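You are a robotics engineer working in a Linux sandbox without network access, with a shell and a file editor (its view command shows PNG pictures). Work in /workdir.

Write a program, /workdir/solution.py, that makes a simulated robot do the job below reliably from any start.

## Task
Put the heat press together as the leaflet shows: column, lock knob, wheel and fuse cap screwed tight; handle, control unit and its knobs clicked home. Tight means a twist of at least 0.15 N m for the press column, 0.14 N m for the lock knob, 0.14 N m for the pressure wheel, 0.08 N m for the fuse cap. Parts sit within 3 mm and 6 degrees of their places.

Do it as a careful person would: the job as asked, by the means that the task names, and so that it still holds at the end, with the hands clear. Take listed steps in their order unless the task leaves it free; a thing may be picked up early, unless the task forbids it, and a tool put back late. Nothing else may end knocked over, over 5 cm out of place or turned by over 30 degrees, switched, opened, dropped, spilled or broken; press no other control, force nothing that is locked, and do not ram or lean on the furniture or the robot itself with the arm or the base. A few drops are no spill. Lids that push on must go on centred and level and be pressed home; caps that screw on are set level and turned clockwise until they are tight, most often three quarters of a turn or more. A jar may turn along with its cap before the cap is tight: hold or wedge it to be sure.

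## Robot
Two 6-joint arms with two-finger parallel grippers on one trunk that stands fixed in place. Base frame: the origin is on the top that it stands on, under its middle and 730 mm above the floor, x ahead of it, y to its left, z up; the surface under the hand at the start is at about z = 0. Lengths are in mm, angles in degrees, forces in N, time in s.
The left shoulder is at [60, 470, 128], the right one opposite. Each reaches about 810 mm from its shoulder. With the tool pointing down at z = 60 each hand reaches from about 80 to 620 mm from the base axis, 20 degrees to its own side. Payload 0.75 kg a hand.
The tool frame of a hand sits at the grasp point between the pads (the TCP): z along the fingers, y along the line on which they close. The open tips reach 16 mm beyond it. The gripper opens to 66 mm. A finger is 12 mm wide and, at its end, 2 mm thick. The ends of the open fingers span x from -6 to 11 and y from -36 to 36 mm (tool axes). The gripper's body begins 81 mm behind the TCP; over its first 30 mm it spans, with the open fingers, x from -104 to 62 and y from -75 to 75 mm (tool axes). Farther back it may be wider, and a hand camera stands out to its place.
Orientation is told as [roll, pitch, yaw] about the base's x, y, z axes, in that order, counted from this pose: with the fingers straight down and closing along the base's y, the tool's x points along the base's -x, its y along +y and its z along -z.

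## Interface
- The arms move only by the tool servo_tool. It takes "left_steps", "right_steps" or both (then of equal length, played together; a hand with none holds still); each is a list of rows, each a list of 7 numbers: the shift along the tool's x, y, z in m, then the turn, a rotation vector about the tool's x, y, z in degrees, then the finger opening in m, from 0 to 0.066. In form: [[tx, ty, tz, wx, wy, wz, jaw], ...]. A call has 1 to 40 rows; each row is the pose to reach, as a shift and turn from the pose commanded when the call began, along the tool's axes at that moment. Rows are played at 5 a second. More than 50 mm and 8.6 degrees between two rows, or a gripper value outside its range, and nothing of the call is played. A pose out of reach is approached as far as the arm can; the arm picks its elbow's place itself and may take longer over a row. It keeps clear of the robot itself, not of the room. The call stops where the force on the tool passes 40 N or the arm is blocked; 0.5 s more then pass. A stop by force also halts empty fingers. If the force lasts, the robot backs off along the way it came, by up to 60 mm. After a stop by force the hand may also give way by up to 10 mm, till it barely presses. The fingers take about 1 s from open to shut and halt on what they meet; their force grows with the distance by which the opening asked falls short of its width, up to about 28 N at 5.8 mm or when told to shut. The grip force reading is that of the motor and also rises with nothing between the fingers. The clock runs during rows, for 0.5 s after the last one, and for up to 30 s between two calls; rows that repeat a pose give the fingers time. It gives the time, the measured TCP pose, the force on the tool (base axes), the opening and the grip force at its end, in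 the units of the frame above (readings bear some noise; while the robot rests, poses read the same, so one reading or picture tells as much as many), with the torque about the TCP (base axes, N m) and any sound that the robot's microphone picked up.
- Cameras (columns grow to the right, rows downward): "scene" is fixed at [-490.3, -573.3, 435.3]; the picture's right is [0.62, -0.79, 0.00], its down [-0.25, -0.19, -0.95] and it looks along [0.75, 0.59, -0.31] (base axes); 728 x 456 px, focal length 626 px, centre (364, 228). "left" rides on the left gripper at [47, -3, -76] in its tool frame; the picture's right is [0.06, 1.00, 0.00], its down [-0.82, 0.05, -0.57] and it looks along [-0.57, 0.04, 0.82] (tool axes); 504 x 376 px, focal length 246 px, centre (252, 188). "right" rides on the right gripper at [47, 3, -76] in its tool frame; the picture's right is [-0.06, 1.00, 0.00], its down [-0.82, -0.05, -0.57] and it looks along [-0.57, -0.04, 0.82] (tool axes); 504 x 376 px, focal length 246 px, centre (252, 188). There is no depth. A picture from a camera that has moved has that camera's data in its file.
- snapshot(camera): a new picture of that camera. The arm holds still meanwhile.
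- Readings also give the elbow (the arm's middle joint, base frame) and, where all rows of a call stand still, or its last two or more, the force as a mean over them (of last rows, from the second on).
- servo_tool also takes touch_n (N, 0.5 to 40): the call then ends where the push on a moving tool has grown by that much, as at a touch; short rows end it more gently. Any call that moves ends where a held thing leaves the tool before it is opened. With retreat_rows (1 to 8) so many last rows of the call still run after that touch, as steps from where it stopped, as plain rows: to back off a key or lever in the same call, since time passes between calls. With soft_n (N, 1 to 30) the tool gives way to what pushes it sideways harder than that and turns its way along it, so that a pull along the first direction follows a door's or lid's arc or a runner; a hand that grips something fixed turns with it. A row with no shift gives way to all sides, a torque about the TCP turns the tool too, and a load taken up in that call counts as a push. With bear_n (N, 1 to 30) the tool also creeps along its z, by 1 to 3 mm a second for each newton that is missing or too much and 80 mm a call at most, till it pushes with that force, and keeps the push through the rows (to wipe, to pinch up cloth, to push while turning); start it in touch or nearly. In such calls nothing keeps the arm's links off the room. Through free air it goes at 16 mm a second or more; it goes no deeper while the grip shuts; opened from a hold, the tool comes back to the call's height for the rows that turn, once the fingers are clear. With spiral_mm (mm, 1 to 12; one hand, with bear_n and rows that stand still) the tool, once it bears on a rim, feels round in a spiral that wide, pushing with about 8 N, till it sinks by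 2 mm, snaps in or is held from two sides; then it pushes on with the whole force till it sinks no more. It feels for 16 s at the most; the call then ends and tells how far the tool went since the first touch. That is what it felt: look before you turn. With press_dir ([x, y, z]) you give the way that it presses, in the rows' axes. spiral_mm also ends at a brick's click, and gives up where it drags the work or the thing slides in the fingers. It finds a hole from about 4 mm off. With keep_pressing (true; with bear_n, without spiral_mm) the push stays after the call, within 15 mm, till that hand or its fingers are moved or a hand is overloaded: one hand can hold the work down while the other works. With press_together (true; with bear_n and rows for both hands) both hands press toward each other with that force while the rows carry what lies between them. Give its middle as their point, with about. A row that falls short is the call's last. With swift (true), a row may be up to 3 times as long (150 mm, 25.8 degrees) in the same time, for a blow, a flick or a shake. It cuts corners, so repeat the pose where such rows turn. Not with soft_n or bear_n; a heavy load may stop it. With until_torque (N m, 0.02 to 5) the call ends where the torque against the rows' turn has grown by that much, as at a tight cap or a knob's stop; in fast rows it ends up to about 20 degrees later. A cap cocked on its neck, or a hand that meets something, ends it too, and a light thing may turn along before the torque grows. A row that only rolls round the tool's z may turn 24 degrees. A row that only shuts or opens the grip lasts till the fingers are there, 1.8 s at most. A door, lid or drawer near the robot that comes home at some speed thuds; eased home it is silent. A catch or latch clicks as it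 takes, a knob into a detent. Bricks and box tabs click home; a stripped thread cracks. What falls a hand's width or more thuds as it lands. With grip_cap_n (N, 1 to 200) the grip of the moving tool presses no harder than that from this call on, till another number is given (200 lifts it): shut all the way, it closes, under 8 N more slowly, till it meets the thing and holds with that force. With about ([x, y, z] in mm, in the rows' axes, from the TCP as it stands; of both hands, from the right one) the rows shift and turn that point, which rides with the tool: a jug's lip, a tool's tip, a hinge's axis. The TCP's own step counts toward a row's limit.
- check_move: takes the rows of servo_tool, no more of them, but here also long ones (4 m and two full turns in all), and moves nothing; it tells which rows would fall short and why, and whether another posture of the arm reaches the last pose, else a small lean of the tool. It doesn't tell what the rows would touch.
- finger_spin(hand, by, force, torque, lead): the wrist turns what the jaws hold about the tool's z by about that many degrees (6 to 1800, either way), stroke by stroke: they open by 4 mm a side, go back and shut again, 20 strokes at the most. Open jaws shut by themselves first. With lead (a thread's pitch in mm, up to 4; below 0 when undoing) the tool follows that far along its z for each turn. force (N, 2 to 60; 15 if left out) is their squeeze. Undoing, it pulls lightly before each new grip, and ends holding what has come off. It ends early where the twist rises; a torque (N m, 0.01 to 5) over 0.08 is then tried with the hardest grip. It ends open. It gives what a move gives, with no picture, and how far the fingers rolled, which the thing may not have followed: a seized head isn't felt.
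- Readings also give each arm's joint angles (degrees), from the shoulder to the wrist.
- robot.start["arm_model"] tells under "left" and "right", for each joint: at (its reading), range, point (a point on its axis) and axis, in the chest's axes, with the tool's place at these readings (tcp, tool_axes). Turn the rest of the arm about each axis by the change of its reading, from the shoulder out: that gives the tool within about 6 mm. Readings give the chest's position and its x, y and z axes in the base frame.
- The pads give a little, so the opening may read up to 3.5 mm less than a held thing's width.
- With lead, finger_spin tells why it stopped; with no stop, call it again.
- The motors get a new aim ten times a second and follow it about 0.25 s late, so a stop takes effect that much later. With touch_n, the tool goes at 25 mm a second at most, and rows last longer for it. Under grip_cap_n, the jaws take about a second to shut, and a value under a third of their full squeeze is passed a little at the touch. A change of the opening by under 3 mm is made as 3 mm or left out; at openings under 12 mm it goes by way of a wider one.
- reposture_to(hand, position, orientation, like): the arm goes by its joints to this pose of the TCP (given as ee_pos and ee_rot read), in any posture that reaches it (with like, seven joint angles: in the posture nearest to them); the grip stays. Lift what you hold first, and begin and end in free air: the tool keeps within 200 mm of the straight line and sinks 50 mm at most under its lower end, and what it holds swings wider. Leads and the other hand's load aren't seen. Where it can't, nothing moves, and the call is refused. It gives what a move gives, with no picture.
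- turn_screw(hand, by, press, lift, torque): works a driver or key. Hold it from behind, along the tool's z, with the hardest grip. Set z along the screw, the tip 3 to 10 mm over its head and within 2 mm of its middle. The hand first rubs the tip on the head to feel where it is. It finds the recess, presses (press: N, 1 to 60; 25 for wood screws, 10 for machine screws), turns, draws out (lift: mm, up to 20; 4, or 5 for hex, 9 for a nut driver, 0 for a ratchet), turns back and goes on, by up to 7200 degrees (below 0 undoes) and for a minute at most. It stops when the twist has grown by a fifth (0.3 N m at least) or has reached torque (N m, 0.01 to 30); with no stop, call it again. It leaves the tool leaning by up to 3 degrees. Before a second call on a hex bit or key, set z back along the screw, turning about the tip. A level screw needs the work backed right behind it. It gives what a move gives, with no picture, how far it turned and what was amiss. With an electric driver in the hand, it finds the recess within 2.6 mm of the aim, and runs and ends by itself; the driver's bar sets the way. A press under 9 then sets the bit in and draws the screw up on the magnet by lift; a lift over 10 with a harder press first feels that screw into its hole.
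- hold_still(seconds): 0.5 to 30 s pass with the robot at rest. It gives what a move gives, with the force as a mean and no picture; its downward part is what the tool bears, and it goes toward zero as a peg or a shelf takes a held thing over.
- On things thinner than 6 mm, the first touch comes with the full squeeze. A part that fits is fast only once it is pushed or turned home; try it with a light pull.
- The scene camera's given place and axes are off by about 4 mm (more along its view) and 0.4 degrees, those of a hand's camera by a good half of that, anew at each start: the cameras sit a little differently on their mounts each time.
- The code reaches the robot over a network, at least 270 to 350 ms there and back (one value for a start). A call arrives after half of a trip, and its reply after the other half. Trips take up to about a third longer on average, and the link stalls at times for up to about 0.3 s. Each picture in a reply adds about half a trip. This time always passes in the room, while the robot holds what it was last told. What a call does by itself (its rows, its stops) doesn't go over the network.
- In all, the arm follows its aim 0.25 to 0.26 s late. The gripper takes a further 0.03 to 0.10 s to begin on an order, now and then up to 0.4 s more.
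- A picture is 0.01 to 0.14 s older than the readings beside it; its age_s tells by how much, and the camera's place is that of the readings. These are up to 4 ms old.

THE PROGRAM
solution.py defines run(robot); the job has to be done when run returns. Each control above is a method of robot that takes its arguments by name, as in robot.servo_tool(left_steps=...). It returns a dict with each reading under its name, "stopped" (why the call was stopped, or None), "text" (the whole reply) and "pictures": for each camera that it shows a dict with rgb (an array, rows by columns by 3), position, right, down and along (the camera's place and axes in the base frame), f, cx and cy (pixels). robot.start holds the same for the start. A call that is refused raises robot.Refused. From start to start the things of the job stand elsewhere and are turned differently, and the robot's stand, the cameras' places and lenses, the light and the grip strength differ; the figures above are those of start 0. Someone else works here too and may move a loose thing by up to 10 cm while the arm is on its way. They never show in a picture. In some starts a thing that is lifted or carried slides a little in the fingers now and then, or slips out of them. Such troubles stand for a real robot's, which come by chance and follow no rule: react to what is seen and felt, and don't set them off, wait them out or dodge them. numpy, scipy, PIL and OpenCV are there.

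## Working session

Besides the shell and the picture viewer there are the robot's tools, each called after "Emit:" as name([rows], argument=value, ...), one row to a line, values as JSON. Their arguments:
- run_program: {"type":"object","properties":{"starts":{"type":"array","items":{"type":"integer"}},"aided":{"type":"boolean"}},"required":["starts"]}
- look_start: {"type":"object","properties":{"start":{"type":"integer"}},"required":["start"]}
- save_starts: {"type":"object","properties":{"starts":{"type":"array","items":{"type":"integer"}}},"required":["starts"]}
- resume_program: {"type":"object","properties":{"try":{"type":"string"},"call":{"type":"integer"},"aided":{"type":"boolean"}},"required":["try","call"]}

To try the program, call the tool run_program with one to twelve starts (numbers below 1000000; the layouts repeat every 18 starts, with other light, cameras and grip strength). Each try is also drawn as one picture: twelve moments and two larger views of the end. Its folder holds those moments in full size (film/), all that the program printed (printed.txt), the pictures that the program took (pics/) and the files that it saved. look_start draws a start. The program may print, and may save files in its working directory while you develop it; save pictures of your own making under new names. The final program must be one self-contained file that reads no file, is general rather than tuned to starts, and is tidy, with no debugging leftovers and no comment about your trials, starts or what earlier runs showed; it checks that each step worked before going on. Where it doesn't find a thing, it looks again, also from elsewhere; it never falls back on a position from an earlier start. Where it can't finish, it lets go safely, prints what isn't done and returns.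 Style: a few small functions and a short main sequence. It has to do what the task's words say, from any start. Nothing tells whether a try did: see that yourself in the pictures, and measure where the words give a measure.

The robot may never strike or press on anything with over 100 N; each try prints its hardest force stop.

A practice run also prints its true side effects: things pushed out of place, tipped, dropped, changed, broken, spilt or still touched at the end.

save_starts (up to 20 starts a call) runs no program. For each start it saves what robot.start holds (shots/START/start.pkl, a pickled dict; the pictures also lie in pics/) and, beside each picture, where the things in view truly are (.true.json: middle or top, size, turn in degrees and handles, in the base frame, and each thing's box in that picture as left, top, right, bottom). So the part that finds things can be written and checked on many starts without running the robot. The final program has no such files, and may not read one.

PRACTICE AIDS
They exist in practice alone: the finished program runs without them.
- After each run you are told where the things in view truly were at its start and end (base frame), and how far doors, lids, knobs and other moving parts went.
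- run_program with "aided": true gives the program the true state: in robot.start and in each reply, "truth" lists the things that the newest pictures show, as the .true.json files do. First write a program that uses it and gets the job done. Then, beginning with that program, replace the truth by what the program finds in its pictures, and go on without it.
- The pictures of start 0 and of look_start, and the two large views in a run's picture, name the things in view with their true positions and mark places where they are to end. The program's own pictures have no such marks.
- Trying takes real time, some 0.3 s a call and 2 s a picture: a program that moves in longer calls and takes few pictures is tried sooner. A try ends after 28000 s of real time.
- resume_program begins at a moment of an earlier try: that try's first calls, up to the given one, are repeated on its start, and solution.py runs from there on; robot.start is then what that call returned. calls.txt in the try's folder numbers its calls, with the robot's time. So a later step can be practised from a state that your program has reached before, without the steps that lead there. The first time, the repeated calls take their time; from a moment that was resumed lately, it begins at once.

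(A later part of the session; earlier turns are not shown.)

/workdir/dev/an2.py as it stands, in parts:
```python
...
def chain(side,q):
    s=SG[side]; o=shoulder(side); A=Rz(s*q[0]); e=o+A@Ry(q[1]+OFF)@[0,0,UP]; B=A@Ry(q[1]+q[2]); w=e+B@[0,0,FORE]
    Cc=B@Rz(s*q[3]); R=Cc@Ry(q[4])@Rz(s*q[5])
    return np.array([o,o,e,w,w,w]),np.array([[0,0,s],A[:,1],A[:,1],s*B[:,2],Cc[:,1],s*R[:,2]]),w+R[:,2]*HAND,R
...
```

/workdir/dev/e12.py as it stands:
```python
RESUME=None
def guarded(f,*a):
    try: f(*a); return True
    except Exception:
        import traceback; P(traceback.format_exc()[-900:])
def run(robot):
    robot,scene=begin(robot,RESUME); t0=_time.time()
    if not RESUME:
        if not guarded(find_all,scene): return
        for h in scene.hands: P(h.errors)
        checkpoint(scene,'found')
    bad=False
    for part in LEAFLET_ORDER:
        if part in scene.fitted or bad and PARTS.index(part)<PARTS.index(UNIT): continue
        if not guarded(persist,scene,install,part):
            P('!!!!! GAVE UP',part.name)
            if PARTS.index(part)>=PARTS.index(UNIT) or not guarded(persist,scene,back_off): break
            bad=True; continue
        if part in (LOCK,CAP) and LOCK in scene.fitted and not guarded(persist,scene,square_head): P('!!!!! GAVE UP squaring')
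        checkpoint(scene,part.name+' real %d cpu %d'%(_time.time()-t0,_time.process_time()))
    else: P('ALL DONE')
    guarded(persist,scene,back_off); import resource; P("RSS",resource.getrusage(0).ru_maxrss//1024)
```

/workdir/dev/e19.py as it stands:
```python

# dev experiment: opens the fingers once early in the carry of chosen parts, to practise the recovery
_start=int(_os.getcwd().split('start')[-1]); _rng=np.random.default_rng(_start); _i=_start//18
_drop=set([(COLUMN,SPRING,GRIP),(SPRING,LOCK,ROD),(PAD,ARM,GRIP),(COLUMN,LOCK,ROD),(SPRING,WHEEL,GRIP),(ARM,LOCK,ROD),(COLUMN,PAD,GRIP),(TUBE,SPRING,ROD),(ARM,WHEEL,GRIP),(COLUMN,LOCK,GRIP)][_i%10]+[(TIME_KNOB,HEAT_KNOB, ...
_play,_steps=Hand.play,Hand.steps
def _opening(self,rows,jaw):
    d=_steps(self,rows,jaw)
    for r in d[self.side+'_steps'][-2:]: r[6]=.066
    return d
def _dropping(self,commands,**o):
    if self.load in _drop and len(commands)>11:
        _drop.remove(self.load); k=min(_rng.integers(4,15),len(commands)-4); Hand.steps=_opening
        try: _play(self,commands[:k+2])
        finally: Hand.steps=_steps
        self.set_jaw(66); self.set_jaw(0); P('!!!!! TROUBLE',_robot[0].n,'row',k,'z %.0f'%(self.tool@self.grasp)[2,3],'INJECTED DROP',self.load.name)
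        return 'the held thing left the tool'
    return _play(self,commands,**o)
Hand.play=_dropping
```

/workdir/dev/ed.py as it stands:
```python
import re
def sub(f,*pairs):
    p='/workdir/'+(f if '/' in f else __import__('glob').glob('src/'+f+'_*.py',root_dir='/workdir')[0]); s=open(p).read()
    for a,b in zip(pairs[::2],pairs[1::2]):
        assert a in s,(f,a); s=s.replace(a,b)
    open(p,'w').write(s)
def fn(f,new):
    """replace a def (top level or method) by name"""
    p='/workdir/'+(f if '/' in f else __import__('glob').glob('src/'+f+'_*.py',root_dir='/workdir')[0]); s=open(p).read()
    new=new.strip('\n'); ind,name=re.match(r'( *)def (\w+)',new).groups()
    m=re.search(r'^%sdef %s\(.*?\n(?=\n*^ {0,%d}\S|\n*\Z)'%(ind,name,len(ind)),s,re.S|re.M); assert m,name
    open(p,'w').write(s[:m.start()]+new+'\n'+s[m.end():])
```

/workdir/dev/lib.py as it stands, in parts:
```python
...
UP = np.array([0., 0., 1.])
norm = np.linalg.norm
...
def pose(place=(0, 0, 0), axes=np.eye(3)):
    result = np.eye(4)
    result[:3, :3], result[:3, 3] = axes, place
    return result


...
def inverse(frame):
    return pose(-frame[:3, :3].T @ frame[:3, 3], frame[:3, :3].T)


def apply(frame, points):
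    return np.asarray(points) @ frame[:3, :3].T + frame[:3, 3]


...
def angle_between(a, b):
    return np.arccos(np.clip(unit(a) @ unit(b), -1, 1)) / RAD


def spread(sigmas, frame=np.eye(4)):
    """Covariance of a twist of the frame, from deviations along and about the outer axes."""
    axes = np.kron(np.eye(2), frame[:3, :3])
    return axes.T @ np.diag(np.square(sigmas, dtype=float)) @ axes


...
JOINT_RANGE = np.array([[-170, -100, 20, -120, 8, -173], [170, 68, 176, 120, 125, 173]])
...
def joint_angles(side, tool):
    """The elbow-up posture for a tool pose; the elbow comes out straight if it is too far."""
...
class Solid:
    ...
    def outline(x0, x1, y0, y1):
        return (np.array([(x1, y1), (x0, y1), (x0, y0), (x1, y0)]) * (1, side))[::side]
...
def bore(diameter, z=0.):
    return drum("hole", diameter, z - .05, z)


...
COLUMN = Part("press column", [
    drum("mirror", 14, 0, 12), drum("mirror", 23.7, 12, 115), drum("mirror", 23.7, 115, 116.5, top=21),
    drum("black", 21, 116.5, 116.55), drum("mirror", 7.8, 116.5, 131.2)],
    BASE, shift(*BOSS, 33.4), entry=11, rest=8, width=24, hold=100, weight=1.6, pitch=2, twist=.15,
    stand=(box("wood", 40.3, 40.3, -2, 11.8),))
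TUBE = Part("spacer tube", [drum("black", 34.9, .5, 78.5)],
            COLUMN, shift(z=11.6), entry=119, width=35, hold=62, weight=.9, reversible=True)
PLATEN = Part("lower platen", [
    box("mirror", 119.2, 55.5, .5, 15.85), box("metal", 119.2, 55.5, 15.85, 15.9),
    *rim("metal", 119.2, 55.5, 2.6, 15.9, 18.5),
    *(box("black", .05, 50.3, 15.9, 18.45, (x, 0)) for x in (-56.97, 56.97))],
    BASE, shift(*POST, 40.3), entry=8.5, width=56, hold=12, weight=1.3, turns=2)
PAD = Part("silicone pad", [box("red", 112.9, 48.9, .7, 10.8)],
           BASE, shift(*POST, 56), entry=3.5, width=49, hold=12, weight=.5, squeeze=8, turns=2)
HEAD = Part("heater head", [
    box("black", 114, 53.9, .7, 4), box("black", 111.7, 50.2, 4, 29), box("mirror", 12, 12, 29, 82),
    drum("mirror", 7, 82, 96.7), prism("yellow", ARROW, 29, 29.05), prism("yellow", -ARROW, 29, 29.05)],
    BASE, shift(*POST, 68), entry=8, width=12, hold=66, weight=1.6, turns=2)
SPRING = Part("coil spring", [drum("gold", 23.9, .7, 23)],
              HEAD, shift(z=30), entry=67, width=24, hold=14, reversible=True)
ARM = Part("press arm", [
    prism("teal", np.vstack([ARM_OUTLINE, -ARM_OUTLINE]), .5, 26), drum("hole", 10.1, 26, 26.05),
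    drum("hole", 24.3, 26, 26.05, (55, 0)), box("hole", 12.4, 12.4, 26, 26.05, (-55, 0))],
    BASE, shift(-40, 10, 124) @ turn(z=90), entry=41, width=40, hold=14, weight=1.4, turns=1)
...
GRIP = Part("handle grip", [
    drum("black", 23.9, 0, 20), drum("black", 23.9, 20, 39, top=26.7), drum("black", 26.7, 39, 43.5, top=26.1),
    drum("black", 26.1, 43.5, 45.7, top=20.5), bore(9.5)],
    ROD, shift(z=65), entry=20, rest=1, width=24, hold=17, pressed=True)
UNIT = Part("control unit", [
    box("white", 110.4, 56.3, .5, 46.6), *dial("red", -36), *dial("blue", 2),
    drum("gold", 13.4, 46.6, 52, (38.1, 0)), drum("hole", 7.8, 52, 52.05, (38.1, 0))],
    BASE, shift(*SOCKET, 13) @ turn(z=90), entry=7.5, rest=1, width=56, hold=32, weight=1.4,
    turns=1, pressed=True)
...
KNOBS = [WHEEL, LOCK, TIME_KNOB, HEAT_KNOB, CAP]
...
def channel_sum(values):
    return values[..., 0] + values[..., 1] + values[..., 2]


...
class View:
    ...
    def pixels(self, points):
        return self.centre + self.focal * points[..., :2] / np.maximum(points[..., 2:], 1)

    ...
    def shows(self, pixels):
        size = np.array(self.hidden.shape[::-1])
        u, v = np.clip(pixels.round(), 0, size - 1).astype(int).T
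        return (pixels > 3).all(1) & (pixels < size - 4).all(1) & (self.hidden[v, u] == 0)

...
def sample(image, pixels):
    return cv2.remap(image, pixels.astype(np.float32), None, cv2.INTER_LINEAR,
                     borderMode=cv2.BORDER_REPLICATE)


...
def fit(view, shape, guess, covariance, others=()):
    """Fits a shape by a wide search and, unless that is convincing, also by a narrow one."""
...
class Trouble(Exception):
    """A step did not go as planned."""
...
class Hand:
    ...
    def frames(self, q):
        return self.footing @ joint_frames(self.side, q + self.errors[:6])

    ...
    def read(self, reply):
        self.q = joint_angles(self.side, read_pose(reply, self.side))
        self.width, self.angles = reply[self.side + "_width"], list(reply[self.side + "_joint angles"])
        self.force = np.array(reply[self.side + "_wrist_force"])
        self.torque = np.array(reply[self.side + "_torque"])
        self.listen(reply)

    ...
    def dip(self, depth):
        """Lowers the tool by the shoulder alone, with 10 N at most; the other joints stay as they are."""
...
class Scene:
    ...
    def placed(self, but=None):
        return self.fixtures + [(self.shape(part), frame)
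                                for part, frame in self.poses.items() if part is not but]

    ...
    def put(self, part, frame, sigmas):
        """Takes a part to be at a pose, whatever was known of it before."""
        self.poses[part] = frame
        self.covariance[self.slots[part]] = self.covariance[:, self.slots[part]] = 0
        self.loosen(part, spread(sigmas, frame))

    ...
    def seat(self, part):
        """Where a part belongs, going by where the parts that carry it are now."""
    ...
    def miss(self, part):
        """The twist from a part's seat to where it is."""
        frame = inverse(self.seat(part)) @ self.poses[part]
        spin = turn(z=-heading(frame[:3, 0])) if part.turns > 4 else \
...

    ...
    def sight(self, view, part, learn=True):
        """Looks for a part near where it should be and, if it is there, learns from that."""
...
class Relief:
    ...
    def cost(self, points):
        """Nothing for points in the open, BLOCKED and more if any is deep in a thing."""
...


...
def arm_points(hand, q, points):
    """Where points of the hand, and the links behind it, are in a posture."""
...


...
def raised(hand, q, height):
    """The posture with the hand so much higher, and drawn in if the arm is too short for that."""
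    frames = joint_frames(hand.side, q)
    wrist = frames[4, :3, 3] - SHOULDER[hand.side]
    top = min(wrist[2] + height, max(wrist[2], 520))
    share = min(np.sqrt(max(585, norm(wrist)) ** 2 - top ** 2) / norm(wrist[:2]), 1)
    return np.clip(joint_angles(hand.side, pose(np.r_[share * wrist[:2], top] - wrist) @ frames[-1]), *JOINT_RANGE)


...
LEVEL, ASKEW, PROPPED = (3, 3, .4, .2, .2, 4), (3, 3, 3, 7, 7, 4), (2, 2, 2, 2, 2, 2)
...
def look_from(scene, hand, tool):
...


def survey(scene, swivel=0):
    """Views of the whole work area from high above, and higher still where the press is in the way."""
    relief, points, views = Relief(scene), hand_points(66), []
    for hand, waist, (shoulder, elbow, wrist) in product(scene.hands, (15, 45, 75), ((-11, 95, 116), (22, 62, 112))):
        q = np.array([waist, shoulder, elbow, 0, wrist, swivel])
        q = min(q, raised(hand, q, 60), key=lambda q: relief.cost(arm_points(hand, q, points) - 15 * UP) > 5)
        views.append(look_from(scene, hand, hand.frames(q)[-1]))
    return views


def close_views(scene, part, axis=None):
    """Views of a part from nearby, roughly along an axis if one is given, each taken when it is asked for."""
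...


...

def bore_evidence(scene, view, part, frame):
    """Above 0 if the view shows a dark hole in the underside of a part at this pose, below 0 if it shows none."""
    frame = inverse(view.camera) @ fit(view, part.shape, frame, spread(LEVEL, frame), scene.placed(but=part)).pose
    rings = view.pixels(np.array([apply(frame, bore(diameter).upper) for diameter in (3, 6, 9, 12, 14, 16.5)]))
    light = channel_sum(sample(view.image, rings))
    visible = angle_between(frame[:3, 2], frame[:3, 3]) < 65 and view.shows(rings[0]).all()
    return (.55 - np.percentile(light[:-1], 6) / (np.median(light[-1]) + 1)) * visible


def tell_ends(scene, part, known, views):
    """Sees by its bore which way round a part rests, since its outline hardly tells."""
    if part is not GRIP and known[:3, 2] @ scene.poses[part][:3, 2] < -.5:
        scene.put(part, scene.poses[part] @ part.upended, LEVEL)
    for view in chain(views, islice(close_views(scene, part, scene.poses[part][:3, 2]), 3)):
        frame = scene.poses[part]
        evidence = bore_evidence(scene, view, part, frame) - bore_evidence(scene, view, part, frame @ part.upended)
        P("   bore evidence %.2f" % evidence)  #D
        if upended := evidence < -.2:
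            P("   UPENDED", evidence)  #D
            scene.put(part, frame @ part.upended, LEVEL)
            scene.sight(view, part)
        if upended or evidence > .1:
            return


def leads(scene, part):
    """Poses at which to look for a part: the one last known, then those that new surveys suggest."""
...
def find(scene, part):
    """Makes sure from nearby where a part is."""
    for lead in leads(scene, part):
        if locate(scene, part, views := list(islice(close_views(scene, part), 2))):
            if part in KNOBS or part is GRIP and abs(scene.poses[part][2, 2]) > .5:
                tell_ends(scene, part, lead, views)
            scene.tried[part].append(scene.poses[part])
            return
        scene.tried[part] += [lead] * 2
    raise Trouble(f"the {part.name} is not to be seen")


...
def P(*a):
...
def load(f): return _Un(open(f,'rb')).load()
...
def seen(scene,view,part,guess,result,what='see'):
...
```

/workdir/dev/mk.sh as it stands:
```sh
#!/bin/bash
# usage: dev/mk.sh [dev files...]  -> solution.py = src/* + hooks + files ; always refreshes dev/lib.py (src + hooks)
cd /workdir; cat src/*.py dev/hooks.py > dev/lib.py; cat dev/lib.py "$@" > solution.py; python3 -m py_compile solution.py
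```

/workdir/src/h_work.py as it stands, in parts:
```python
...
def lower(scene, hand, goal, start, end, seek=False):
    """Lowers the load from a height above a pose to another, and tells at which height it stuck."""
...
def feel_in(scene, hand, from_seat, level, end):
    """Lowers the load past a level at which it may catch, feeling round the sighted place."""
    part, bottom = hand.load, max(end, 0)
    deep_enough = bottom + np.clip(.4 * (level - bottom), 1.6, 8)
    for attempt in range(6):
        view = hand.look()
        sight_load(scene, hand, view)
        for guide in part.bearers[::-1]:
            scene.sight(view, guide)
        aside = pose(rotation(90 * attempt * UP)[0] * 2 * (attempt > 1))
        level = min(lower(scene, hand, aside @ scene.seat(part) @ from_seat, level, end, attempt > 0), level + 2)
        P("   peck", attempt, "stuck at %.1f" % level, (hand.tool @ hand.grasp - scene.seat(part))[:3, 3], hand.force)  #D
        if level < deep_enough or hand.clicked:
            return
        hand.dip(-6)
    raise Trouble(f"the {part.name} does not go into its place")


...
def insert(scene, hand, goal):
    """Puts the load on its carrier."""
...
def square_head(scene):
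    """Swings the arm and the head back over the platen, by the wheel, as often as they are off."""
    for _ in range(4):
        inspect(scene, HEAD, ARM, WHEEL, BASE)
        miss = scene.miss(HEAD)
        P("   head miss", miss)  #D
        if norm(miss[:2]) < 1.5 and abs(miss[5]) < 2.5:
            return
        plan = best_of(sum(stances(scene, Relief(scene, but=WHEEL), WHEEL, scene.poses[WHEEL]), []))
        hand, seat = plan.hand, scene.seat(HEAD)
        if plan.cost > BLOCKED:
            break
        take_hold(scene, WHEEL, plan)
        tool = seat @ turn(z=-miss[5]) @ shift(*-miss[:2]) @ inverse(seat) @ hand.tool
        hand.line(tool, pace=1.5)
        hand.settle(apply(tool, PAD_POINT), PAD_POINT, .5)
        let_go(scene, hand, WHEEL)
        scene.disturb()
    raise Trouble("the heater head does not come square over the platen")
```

```bash
cd /workdir; python3 - <<'E'
import sys; sys.path.insert(0,'dev')
from ed import *
sub('i','def bore_evidence(','def support(')
fn('i','''
def support(scene, view, part, frame):
    """How well a view bears out a pose: by a dark bore in the part's underside, and by the grip's outline."""
    result = fit(view, part.shape, frame, spread(ASKEW if part is GRIP else LEVEL, frame), scene.placed(but=part))
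    frame = inverse(view.camera) @ result.pose
    rings = view.pixels(np.array([apply(frame, bore(diameter).upper) for diameter in (3, 6, 9, 12, 14, 16.5)]))
    light = channel_sum(sample(view.image, rings))
    darkness = .55 - np.percentile(light[:-1], 6) / (np.median(light[-1]) + 1)
    visible = angle_between(frame[:3, 2], frame[:3, 3]) < 65 and view.shows(rings[0]).all()
    return darkness * visible + result.quality * (part is GRIP)
''')
fn('i','''
def tell_ends(scene, part, known, views):
    """Makes sure which way round a knob or the grip rests, since its two ends look much alike."""
    if part is not GRIP and known[:3, 2] @ scene.poses[part][:3, 2] < -.5:
        scene.put(part, scene.poses[part] @ part.upended, LEVEL)
    frame, evidence = scene.poses[part], 0
    for view in chain(views, islice(close_views(scene, part, frame[:3, 2]), 3)):
        evidence += support(scene, view, part, frame) - support(scene, view, part, frame @ part.upended)
        P("   bore evidence %.2f" % evidence)  #D
        if abs(evidence) > .25:
            break
    if evidence < -.15:
        P("   UPENDED", evidence)  #D
        scene.put(part, frame @ part.upended, LEVEL)
        for view in views:
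            scene.sight(view, part)
''')
sub('i','''            if part in KNOBS or part is GRIP and abs(scene.poses[part][2, 2]) > .5:
''','''            if part in KNOBS or part is GRIP:
''','''    for hand, waist, (shoulder, elbow, wrist) in product(scene.hands, (15, 45, 75), ((-11, 95, 116), (22, 62, 112))):
        q = np.array([waist, shoulder, elbow, 0, wrist, swivel])
        q = min(q, raised(hand, q, 60), key=lambda q: relief.cost(arm_points(hand, q, points) - 15 * UP) > 5)
        views.append(look_from(scene, hand, hand.frames(q)[-1]))
''','''    for hand, waist, (shoulder, elbow, wrist) in product(scene.hands, (15, 45, 75), ((-11, 95, 116), (22, 62, 112))):
        q = np.array([waist, shoulder, elbow, 0, wrist, swivel])
        q = min(q, raised(hand, q, 60), key=lambda q: relief.cost(arm_points(hand, q, points) - 15 * UP) > 5)
        with suppress(Trouble):
            views.append(look_from(scene, hand, hand.frames(q)[-1]))
''')
sub('g','''    return np.clip(joint_angles(hand.side, pose(np.r_[share * wrist[:2], top] - wrist) @ frames[-1]), *JOINT_RANGE)
''','''    tool = pose(np.r_[share * wrist[:2], top] - wrist) @ frames[-1]
    return np.clip(joint_angles(hand.side, tool), JOINT_RANGE[0] + .1, JOINT_RANGE[1] - .1)
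''')
sub('h','''        level = min(lower(scene, hand, aside @ scene.seat(part) @ from_seat, level, end, attempt > 0), level + 2)
''','''        reached = lower(scene, hand, aside @ scene.seat(part) @ from_seat, level, end, attempt > 0)
        if norm((hand.tool @ hand.grasp - scene.seat(part))[:2, 3]) < 7:       # or it has slid off beside its place
            level = min(reached, level + 2)
''','''        hand.dip(-6)
    raise Trouble(f"the {part.name} does not go into''','''        hand.dip(min(reached - level, 0) - 6)
    raise Trouble(f"the {part.name} does not go into''','''norm(miss[:2]) < 1.5 and abs(miss[5]) < 2.5''','''norm(miss[:2] * (1, .7)) < 1.5 and abs(miss[5]) < 2.5''')
E
grep -n "from_seat" src/h_work.py
```

```text
99:def feel_in(scene, hand, from_seat, level, end):
109:        reached = lower(scene, hand, aside @ scene.seat(part) @ from_seat, level, end, attempt > 0)
130:    from_seat = inverse(scene.seat(part)) @ goal
136:    travel(scene, hand, shift(z=level + 18) @ scene.seat(part) @ from_seat @ inverse(hand.grasp))
140:        feel_in(scene, hand, from_seat, level, COLUMN_SHOULDER + 6)
141:    feel_in(scene, hand, from_seat, COLUMN_SHOULDER if part is ARM else level, -4)
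179:    hand.jaw, hand.clicks, from_seat = 3 * (part is FUSE), 0, inverse(scene.seat(part)) @ tool
182:    tool = scene.seat(part) @ from_seat
```

```bash
cd /workdir; python3 - <<'E'
import sys; sys.path.insert(0,'dev')
from off import *
for run,name in (('1284','coil spring'),('1284','fuse'),('1303','press arm'),('1323','lock knob'),('1323','fuse'),('1363','press arm'),('1403','handle rod'),('1405','fuse cap'),('1424','lock knob'),('1424','fuse')):
    run='048_start'+run; L=open('runs/%s/out.txt'%run).read().split('\n')
    i=next(k for k,l in enumerate(L) if l.endswith('INJECTED DROP '+name)); n=int(L[i].split()[2])
    C=sorted(int(f.split('/')[-1][:-4]) for f in glob.glob('runs/%s/ck/*.pkl'%run)); seen=[]
    end=next((int(l.split()[2]) for l in L[i:][::-1] if 'TROUBLE' in l and name in l),n+200)
    for c in C:
        if n+5<c<=end+5:
            sc,tr,_=load('runs/%s/ck/%d.pkl'%(run,c)); t=tr.get(name); s=t and (tuple(t['centre']),t['tilt'],t['yaw'])
            if s and (not seen or seen[-1][1]!=s) and not any(h.load for h in sc.hands): seen.append((c,s))
    print(run,name,L[i].split('TROUBLE')[1][:24],'base',tr['heat press base']['centre'][:2],tr['heat press base']['yaw'],seen[:5])
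E
```

```text
048_start1284 coil spring  336 row 5 z 153 INJECTE base [330.0, 112.0] -96.0 [(342, ((95.0, 208.0, 12.0), 90, 103.0)), (450, ((95.0, 208.0, 12.0), 90, 101.0)), (679, ((95.0, 206.0, 12.0), 90, 101.0))]
048_start1284 fuse  756 row 6 z 87 INJECTED base [330.0, 112.0] -96.0 [(762, ((415.0, -94.0, 8.0), 90, -7.0))]
048_start1303 press arm  485 row 11 z 123 INJECT base [316.0, 32.0] -166.0 [(491, ((478.0, 161.0, 21.0), 159, 143.0))]
048_start1323 lock knob  576 row 4 z 86 INJECTED base [346.0, 66.0] -93.0 [(582, ((272.0, -282.0, 17.0), 180, -32.0)), (635, ((159.0, 69.0, 16.0), 90, 30.0)), (673, ((385.0, 196.0, 17.0), 132, 168.0)), (803, ((442.0, 126.0, 28.0), 50, -153.0)), (904, ((430.0, 195.0, 17.0), 134, 105.0))]
048_start1323 fuse  1036 row 9 z 85 INJECTE base [346.0, 66.0] -93.0 [(1042, ((377.0, -77.0, 3.0), 90, -85.0)), (1069, ((376.0, -74.0, 3.0), 90, -85.0))]
048_start1363 press arm  389 row 11 z 188 INJECT base [348.0, 66.0] -8.0 [(395, ((403.0, 64.0, 33.0), 172, -156.0))]
048_start1403 handle rod  1114 row 9 z 172 INJECT base [362.0, 67.0] 8.0 [(1120, ((517.0, -71.0, 5.0), 90, 0.0))]
048_start1405 fuse cap  1330 row 14 z 125 INJEC base [341.0, 156.0] 171.0 []
048_start1424 lock knob  549 row 11 z 178 INJECT base [315.0, 45.0] 18.0 [(555, ((171.0, 414.0, 12.0), 180, -84.0))]
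048_start1424 fuse  979 row 5 z 78 INJECTED base [315.0, 45.0] 18.0 [(985, ((443.0, -189.0, 8.0), 90, -163.0))]
```

```bash
cd /workdir; for s in 1284 1323 1424; do echo == $s; awk '/INJECTED DROP fuse$/{f=1} f' runs/048_start$s/out.txt | grep -v 'settle\|push \| see base\|File\|^    \|locate [^f]' | cut -c1-165 | head -24; done; python3 dev/mont.py -c 3 -s .6 runs/048_start1284/o/04[23]*spring.jpg runs/048_start1284/o/05[23]*spring.jpg; ls runs/048_start1284/o/0[45][23]*spring.jpg
```

```text
== 1284
!!!!! TROUBLE 756 row 6 z 87 INJECTED DROP fuse
!!!!! TROUBLE 756 the right hand was stopped on its way
 763 locate fuse: 0.26 s0.54 q0.48 (376 22) L78 | 0.23 s0.51 q0.46 (420 -94) L91 | 0.11 s0.48 q0.23 (478 -86) U0
 763 see fuse q0.47 n31 d[-0.2  2.7 -0.4 -1.1 -0.  -0. ] err [-39.  116.    7.9] tilt 90/90.0
 763 see fuse q0.92 n23 d[ 0.2  0.6 -0.1 -4.1  0.   0. ] err [-40.6 116.1   7.9] tilt 90/90.0
!!!!! TROUBLE 779 neither hand can take the fuse to its place
 807 see handle rod q0.85 n39 d[ 0.6 -0.9 -1.3  0.  -0.  -0.1] err [ 2.   0.6 -0.1] tilt 0/0.0
 807 see handle rod q0.90 n41 d[ 0.2  0.1 -0.   0.  -0.   0. ] err [ 2.1  0.6 -0. ] tilt 0/0.0
 807 see handle rod q0.96 n44 d[ 0.7  1.  -1.4 -0.  -0.   0.1] err [1.9 0.8 0.1] tilt 0/0.0
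 807 locate fuse: 0.24 s0.55 q0.43 (330 180) L78 | 0.20 s0.45 q0.45 (418 -94) L78 | 0.20 s0.47 q0.41 (250 140) L78
 807 see fuse q0.00 n0 d[0. 0. 0. 0. 0. 0.] err [-173.   270.     7.9] tilt 90/90.0
 807 see fuse q0.76 n20 d[-0.7 -0.3 -0.3 -1.4  0.  -0. ] err [-173.   269.9    7.9] tilt 90/90.0
 807 see fuse q0.82 n16 d[ 0.3 -0.3  0.1 -0.4  0.  -0. ] err [-172.9  270.     7.9] tilt 90/90.0
 812 locate fuse: 0.24 s0.58 q0.42 (232 164) U0 | 0.23 s0.76 q0.30 (250 162) U0 | 0.22 s0.52 q0.43 (222 254) L0
 812 see fuse q0.73 n44 d[ 0.4 -0.9 -0.4 -2.   0.1  0. ] err [-173.1  269.9    7.9] tilt 90/90.1
 812 see fuse q0.50 n45 d[ 0.6 -0.6 -0.1 -0.2  0.   0. ] err [-173.1  269.9    7.9] tilt 90/90.1
##### fuse left cost 994 lean 80 True
   travel risk 8813.401249999999 41.50874999999999
 831 see fuse q0.50 n43 d[-0.2  0.2  0.3 -0.5 -0.  -0. ] err [-173.1  269.9    7.9] tilt 90/90.1
!!!!! TROUBLE 831 the fuse is not where it was
 838 locate fuse: 0.20 s0.36 q0.55 (238 146) L91 | 0.19 s0.67 q0.28 (250 162) U0 | 0.18 s0.47 q0.38 (224 254) L0
 838 see fuse q0.68 n40 d[-0.1 -5.3 -2.   3.1 -0.   0. ] err [-171.9  238.4    7.9] tilt 90/90.0
 838 see fuse q0.62 n38 d[-0.7 -0.3  0.3 -0.  -0.   0. ] err [-171.6  238.7    8.1] tilt 90/90.0
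!!!!! TROUBLE 854 neither hand can take the fuse to its place
== 1323
!!!!! TROUBLE 1036 row 9 z 85 INJECTED DROP fuse
!!!!! TROUBLE 1036 the right hand was stopped on its way
 1043 locate fuse: 0.29 s0.45 q0.65 (376 -66) L13 | 0.23 s0.54 q0.43 (388 -42) U0 | 0.21 s0.52 q0.40 (398 -18) L91
 1043 see fuse q0.90 n40 d[-0.9 -1.  -0.3  7.5 -0.   0. ] err [-0.9  8.   0. ] tilt 90/90.0
 1043 see fuse q0.72 n35 d[-0.1 -0.1  0.2  0.1 -0.   0. ] err [-0.6  8.   0.1] tilt 90/90.0
##### fuse right cost 814 lean 50 True
   travel risk 490.40250000000003 0.0
 1061 see fuse q0.53 n35 d[-0.   0.3  0.1 -0.  -0.   0. ] err [-0.7  8.1  0.1] tilt 90/90.0
!!!!! TROUBLE 1065 the fingers do not get down round the fuse
 1072 locate fuse: 0.23 s0.43 q0.54 (422 -124) L0 | 0.20 s0.50 q0.39 (374 -68) L0 | 0.18 s0.50 q0.36 (371 -59) L-1
 1072 see fuse q0.56 n35 d[-0.2  5.2 -0.  -0.2 -0.  -0. ] err [ 46.1 -45.7   5.8] tilt 90/90.0
 1072 see fuse q0.41 n40 d[-0.1 -0.7 -0.2  0.2 -0.  -0. ] err [ 46.1 -45.7   5.8] tilt 90/90.0
!!!!! TROUBLE 1086 neither hand can take the fuse to its place
 1114 see handle rod q0.87 n54 d[ 0.8 -1.3 -2.2  0.  -0.  -0. ] err [-0.1  6.7  0.3] tilt 0/0.0
 1114 see handle rod q0.88 n49 d[-0.9 -0.6  5.5 -0.   0.   0.1] err [-0.3  6.8  0.3] tilt 0/0.0
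 1114 see handle rod q0.86 n36 d[ 1.2  0.6 -2.5 -0.  -0.  -0. ] err [-0.3  6.8  0.3] tilt 0/0.0
 1114 locate fuse: 0.30 s0.56 q0.53 (250 102) L91 | 0.17 s0.46 q0.37 (376 -68) L0 | 0.17 s0.93 q0.18 (384 -78) U0
 1114 see fuse q0.76 n20 d[-0.2 -1.7  0.9  1.8 -0.  -0. ] err [-124.2  176.7   12.5] tilt 90/90.0
 1114 see fuse q0.81 n15 d[ 0.6 -0.2 -0.1  0.4  0.  -0. ] err [-123.9  176.7   12.4] tilt 90/90.0
 1114 see fuse q0.71 n16 d[ 0.8 -0.3  0.5  0.3 -0.  -0. ] err [-123.8  176.7   12.4] tilt 90/90.0
 1118 locate fuse: 0.23 s0.48 q0.49 (250 88) L91 | 0.20 s0.47 q0.43 (248 70) L91 | 0.20 s0.35 q0.57 (252 103) L88
 1118 see fuse q0.69 n41 d[ 0.2  0.1 -0.3  0.5  0.   0. ] err [-123.8  176.5   12.4] tilt 90/90.0
 1118 see fuse q0.67 n41 d[ 1.  -0.4 -0.   0.   0.1  0. ] err [-123.5  176.5   12.2] tilt 90/90.1
!!!!! TROUBLE 1138 neither hand can take the fuse to its place
== 1424
!!!!! TROUBLE 979 row 5 z 78 INJECTED DROP fuse
!!!!! TROUBLE 979 the right hand was stopped on its way
 986 locate fuse: 0.30 s0.60 q0.50 (408 -26) L13 | 0.13 s0.60 q0.21 (404 -26) L14 | 0.11 s0.60 q0.18 (402 -15) L15
 986 see fuse q0.60 n36 d[ -0.1 -10.8  -1.7   1.6   0.   -0. ] err [-34.4 154.7   7.4] tilt 90/90.0
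 986 see fuse q0.44 n35 d[-0.2  0.1  0.2 -0.3 -0.  -0. ] err [-34.4 154.7   7.4] tilt 90/90.0
##### fuse left cost 737 lean 90 True
   travel risk 744.0725 0.0
 1004 see fuse q0.27 n51 d[ 0.   1.3  0.6 -1.4  0.  -0. ] err [-34.4 154.7   7.4] tilt 90/90.0
!!!!! TROUBLE 1004 the fuse is not where it was
 1011 locate fuse: 0.20 s0.45 q0.45 (406 -28) L13 | 0.20 s0.52 q0.38 (452 -184) L104 | 0.19 s0.49 q0.38 (450 -14) L26
 1037 see handle rod q0.90 n58 d[-3.1 -0.2  5.8 -0.  -0.   0.1] err [ 7.2  7.4 -0.4] tilt 0/0.0
 1037 see handle rod q0.94 n46 d[-0.8 -0.7  2.7  0.   0.   0.2] err [ 7.3  7.4 -0.3] tilt 0/0.0
 1037 see handle rod q0.94 n47 d[ 0.8 -0.7 -0.6 -0.   0.  -0. ] err [ 7.4  7.3 -0.2] tilt 0/0.0
 1037 locate fuse: 0.21 s0.47 q0.45 (446 82) L104 | 0.17 s0.42 q0.40 (332 -50) L13 | 0.16 s0.47 q0.33 (180 412) U0
 1037 locate fuse: 0.21 s0.47 q0.45 (446 82) L104 | 0.17 s0.42 q0.40 (332 -50) L13 | 0.16 s0.47 q0.33 (180 412) U0
 1037 see fuse q0.87 n14 d[-15.6   3.6  15.4  -3.3   0.    0. ] err [ -3.1 269.7  -5. ] tilt 90/90.0
 1037 see fuse q0.00 n9 d[0.2 0.2 0.  0.1 0.  0. ] err [ -3.1 269.7  -5. ] tilt 90/90.0
 1037 see fuse q0.00 n0 d[0. 0. 0. 0. 0. 0.] err [ -3.1 269.7  -5. ] tilt 90/90.0
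 1042 locate fuse: 0.27 s0.39 q0.68 (432 118) L104 | 0.21 s0.35 q0.61 (440 81) L107 | 0.16 s0.39 q0.41 (452 58) L117
 1042 see fuse q0.88 n42 d[ 0.4  0.5 -1.5 -0.5 -0.  -0. ] err [ -3.2 268.8  -4.9] tilt 90/90.0
 1042 see fuse q0.55 n43 d[-0.1 -0.3  0.1 -0.2 -0.  -0. ] err [ -3.1 268.9  -4.9] tilt 90/90.0
!!!!! TROUBLE 1057 neither hand can take the fuse to its place
 1085 see handle rod q0.90 n51 d[-2.1 -0.5  4.3 -0.  -0.   0.2] err [ 7.8  7.1 -0.4] tilt 0/0.0
 1085 see handle rod q0.89 n44 d[ 0.7  0.4 -0.7 -0.   0.   0.1] err [ 7.9  7.2 -0.3] tilt 0/0.0
runs/048_start1284/o/0422_see_spring.jpg
runs/048_start1284/o/0429_see_spring.jpg
runs/048_start1284/o/0432_load_spring.jpg
runs/048_start1284/o/0435_load_spring.jpg
runs/048_start1284/o/0523_see_spring.jpg
runs/048_start1284/o/0529_see_spring.jpg
runs/048_start1284/o/0532_load_spring.jpg
runs/048_start1284/o/0535_load_spring.jpg
```

View /workdir/view/m.png

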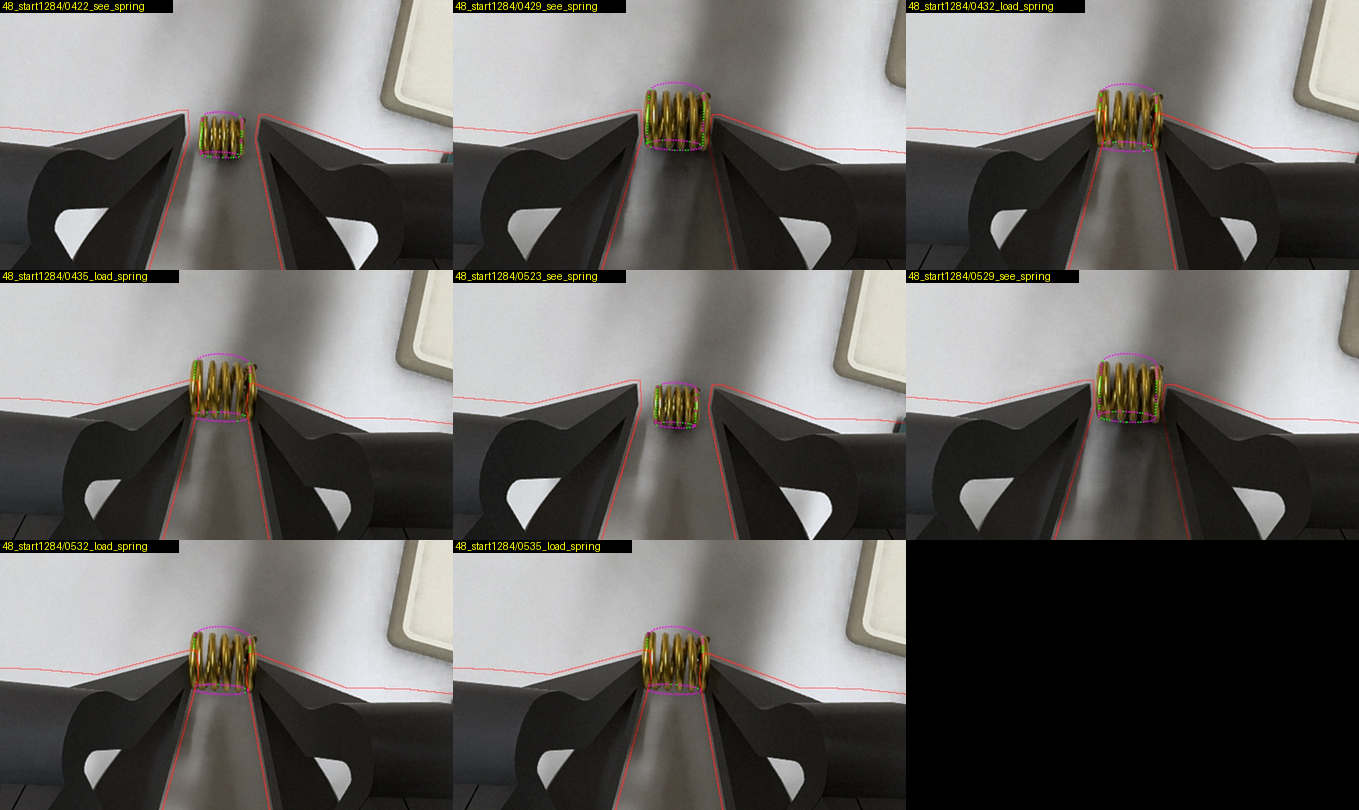

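```bash
cd /workdir; python3 - <<'E'
import glob,re,collections
picks=collections.Counter(); n=0
for f in sorted(glob.glob('runs/0[34]*/out.txt')):
    L=open(f).read().split('\n'); name=None; k=0; ev=[]
    for i,l in enumerate(L):
        if l.startswith('#####'): name=re.split(' left | right ',l[6:])[0]; k+=1; picks[name]+=1
        if 'left the tool' in l and 'servo_tool' in l:
            near=' '.join(L[i:i+4])
            if 'INJECTED' in near: continue
            prev=next((x for x in L[:i][::-1] if re.search('width|load|dipped|peck|twist|push',x)),'')
            ev.append('%s#%d row%s%s after:%s'%(name,k,re.search(r'row (\d+)',l)[1],' thud'*('thud' in l),(prev.split()[1] if prev.split()[0].isdigit() else prev.split()[0])))
    n+=k>5
    if ev: print(f[5:-8],k,' | '.join(ev))
print(n,picks)
E
```

```text
031_start14 17 heater head#6 row6 after:load
032_start32 17 handle rod#14 row8 after:peck
034_start35 24 control unit#17 row20 thud after:peck
036_start37 18 fuse#15 row4 after:push
037_start50 17 press arm#7 row8 after:width
037_start53 20 pressure wheel#8 row14 after:load
041_start43 18 control unit#13 row13 thud after:load
044_start70 14 silicone pad#4 row9 after:width
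045_start38 9 control unit#3 row7 after:width
046_start57 16 press arm#8 row6 after:load
048_start1263 13 lower platen#4 row8 after:width | silicone pad#6 row33 after:width
048_start1303 18 handle rod#13 row6 after:load
048_start1403 26 control unit#17 row6 after:load
049_start72 22 silicone pad#4 row10 after:width | press arm#9 row10 thud after:load
049_start73 18 heater head#5 row7 after:load
107 Counter({'control unit': 167, 'press column': 133, 'fuse': 131, 'lower platen': 128, 'spacer tube': 114, 'press arm': 113, 'silicone pad': 111, 'fuse cap': 110, 'lock knob': 108, 'coil spring': 106, 'heat knob': 100, 'time knob': 95, 'heater head': 93, 'pressure wheel': 92, 'handle grip': 87, 'handle rod': 85})
```

```bash
cd /workdir
python3 - <<'E'
s=open('dev/e19.py').read()
import re
s=re.sub(r'_drop=set\(.*\n','_drop={PLATEN,PAD,HEAD,ARM,UNIT}\n',s)
s=s.replace("k=min(_rng.integers(4,15),len(commands)-4)","k=min(_rng.integers(4,12) if _rng.random()<.8 else _rng.integers(12,30),len(commands)-4)")
s+='''
_install=install
def install(scene,part):
    if part in (COLUMN,TUBE,PLATEN,PAD,HEAD,SPRING,ARM,UNIT): _install(scene,part)
'''
open('dev/e20.py','w').write(s)
E
dev/mk.sh dev/e12.py dev/e20.py; grep -h -A6 '##### silicone pad' runs/01*/out.txt runs/02[0-5]*/out.txt 2>/dev/null | grep width | sort | uniq -c | head -20; python3 -c "print([s%18 for s in (2000,2002,2004,2006,2008,2009,2011,2013,2015,2017)])"
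```

```text
      1    width 45.8 moved [ 0.2  -0.25  0.69 -0.14 -0.01 -0.17]
      1    width 47.9 moved [-0.27 -0.41  0.78 -0.86 -0.3   0.62]
      1    width 47.9 moved [-0.3  -0.25  0.7  -0.48 -0.52  0.82]
[2, 4, 6, 8, 10, 11, 13, 15, 17, 1]
```

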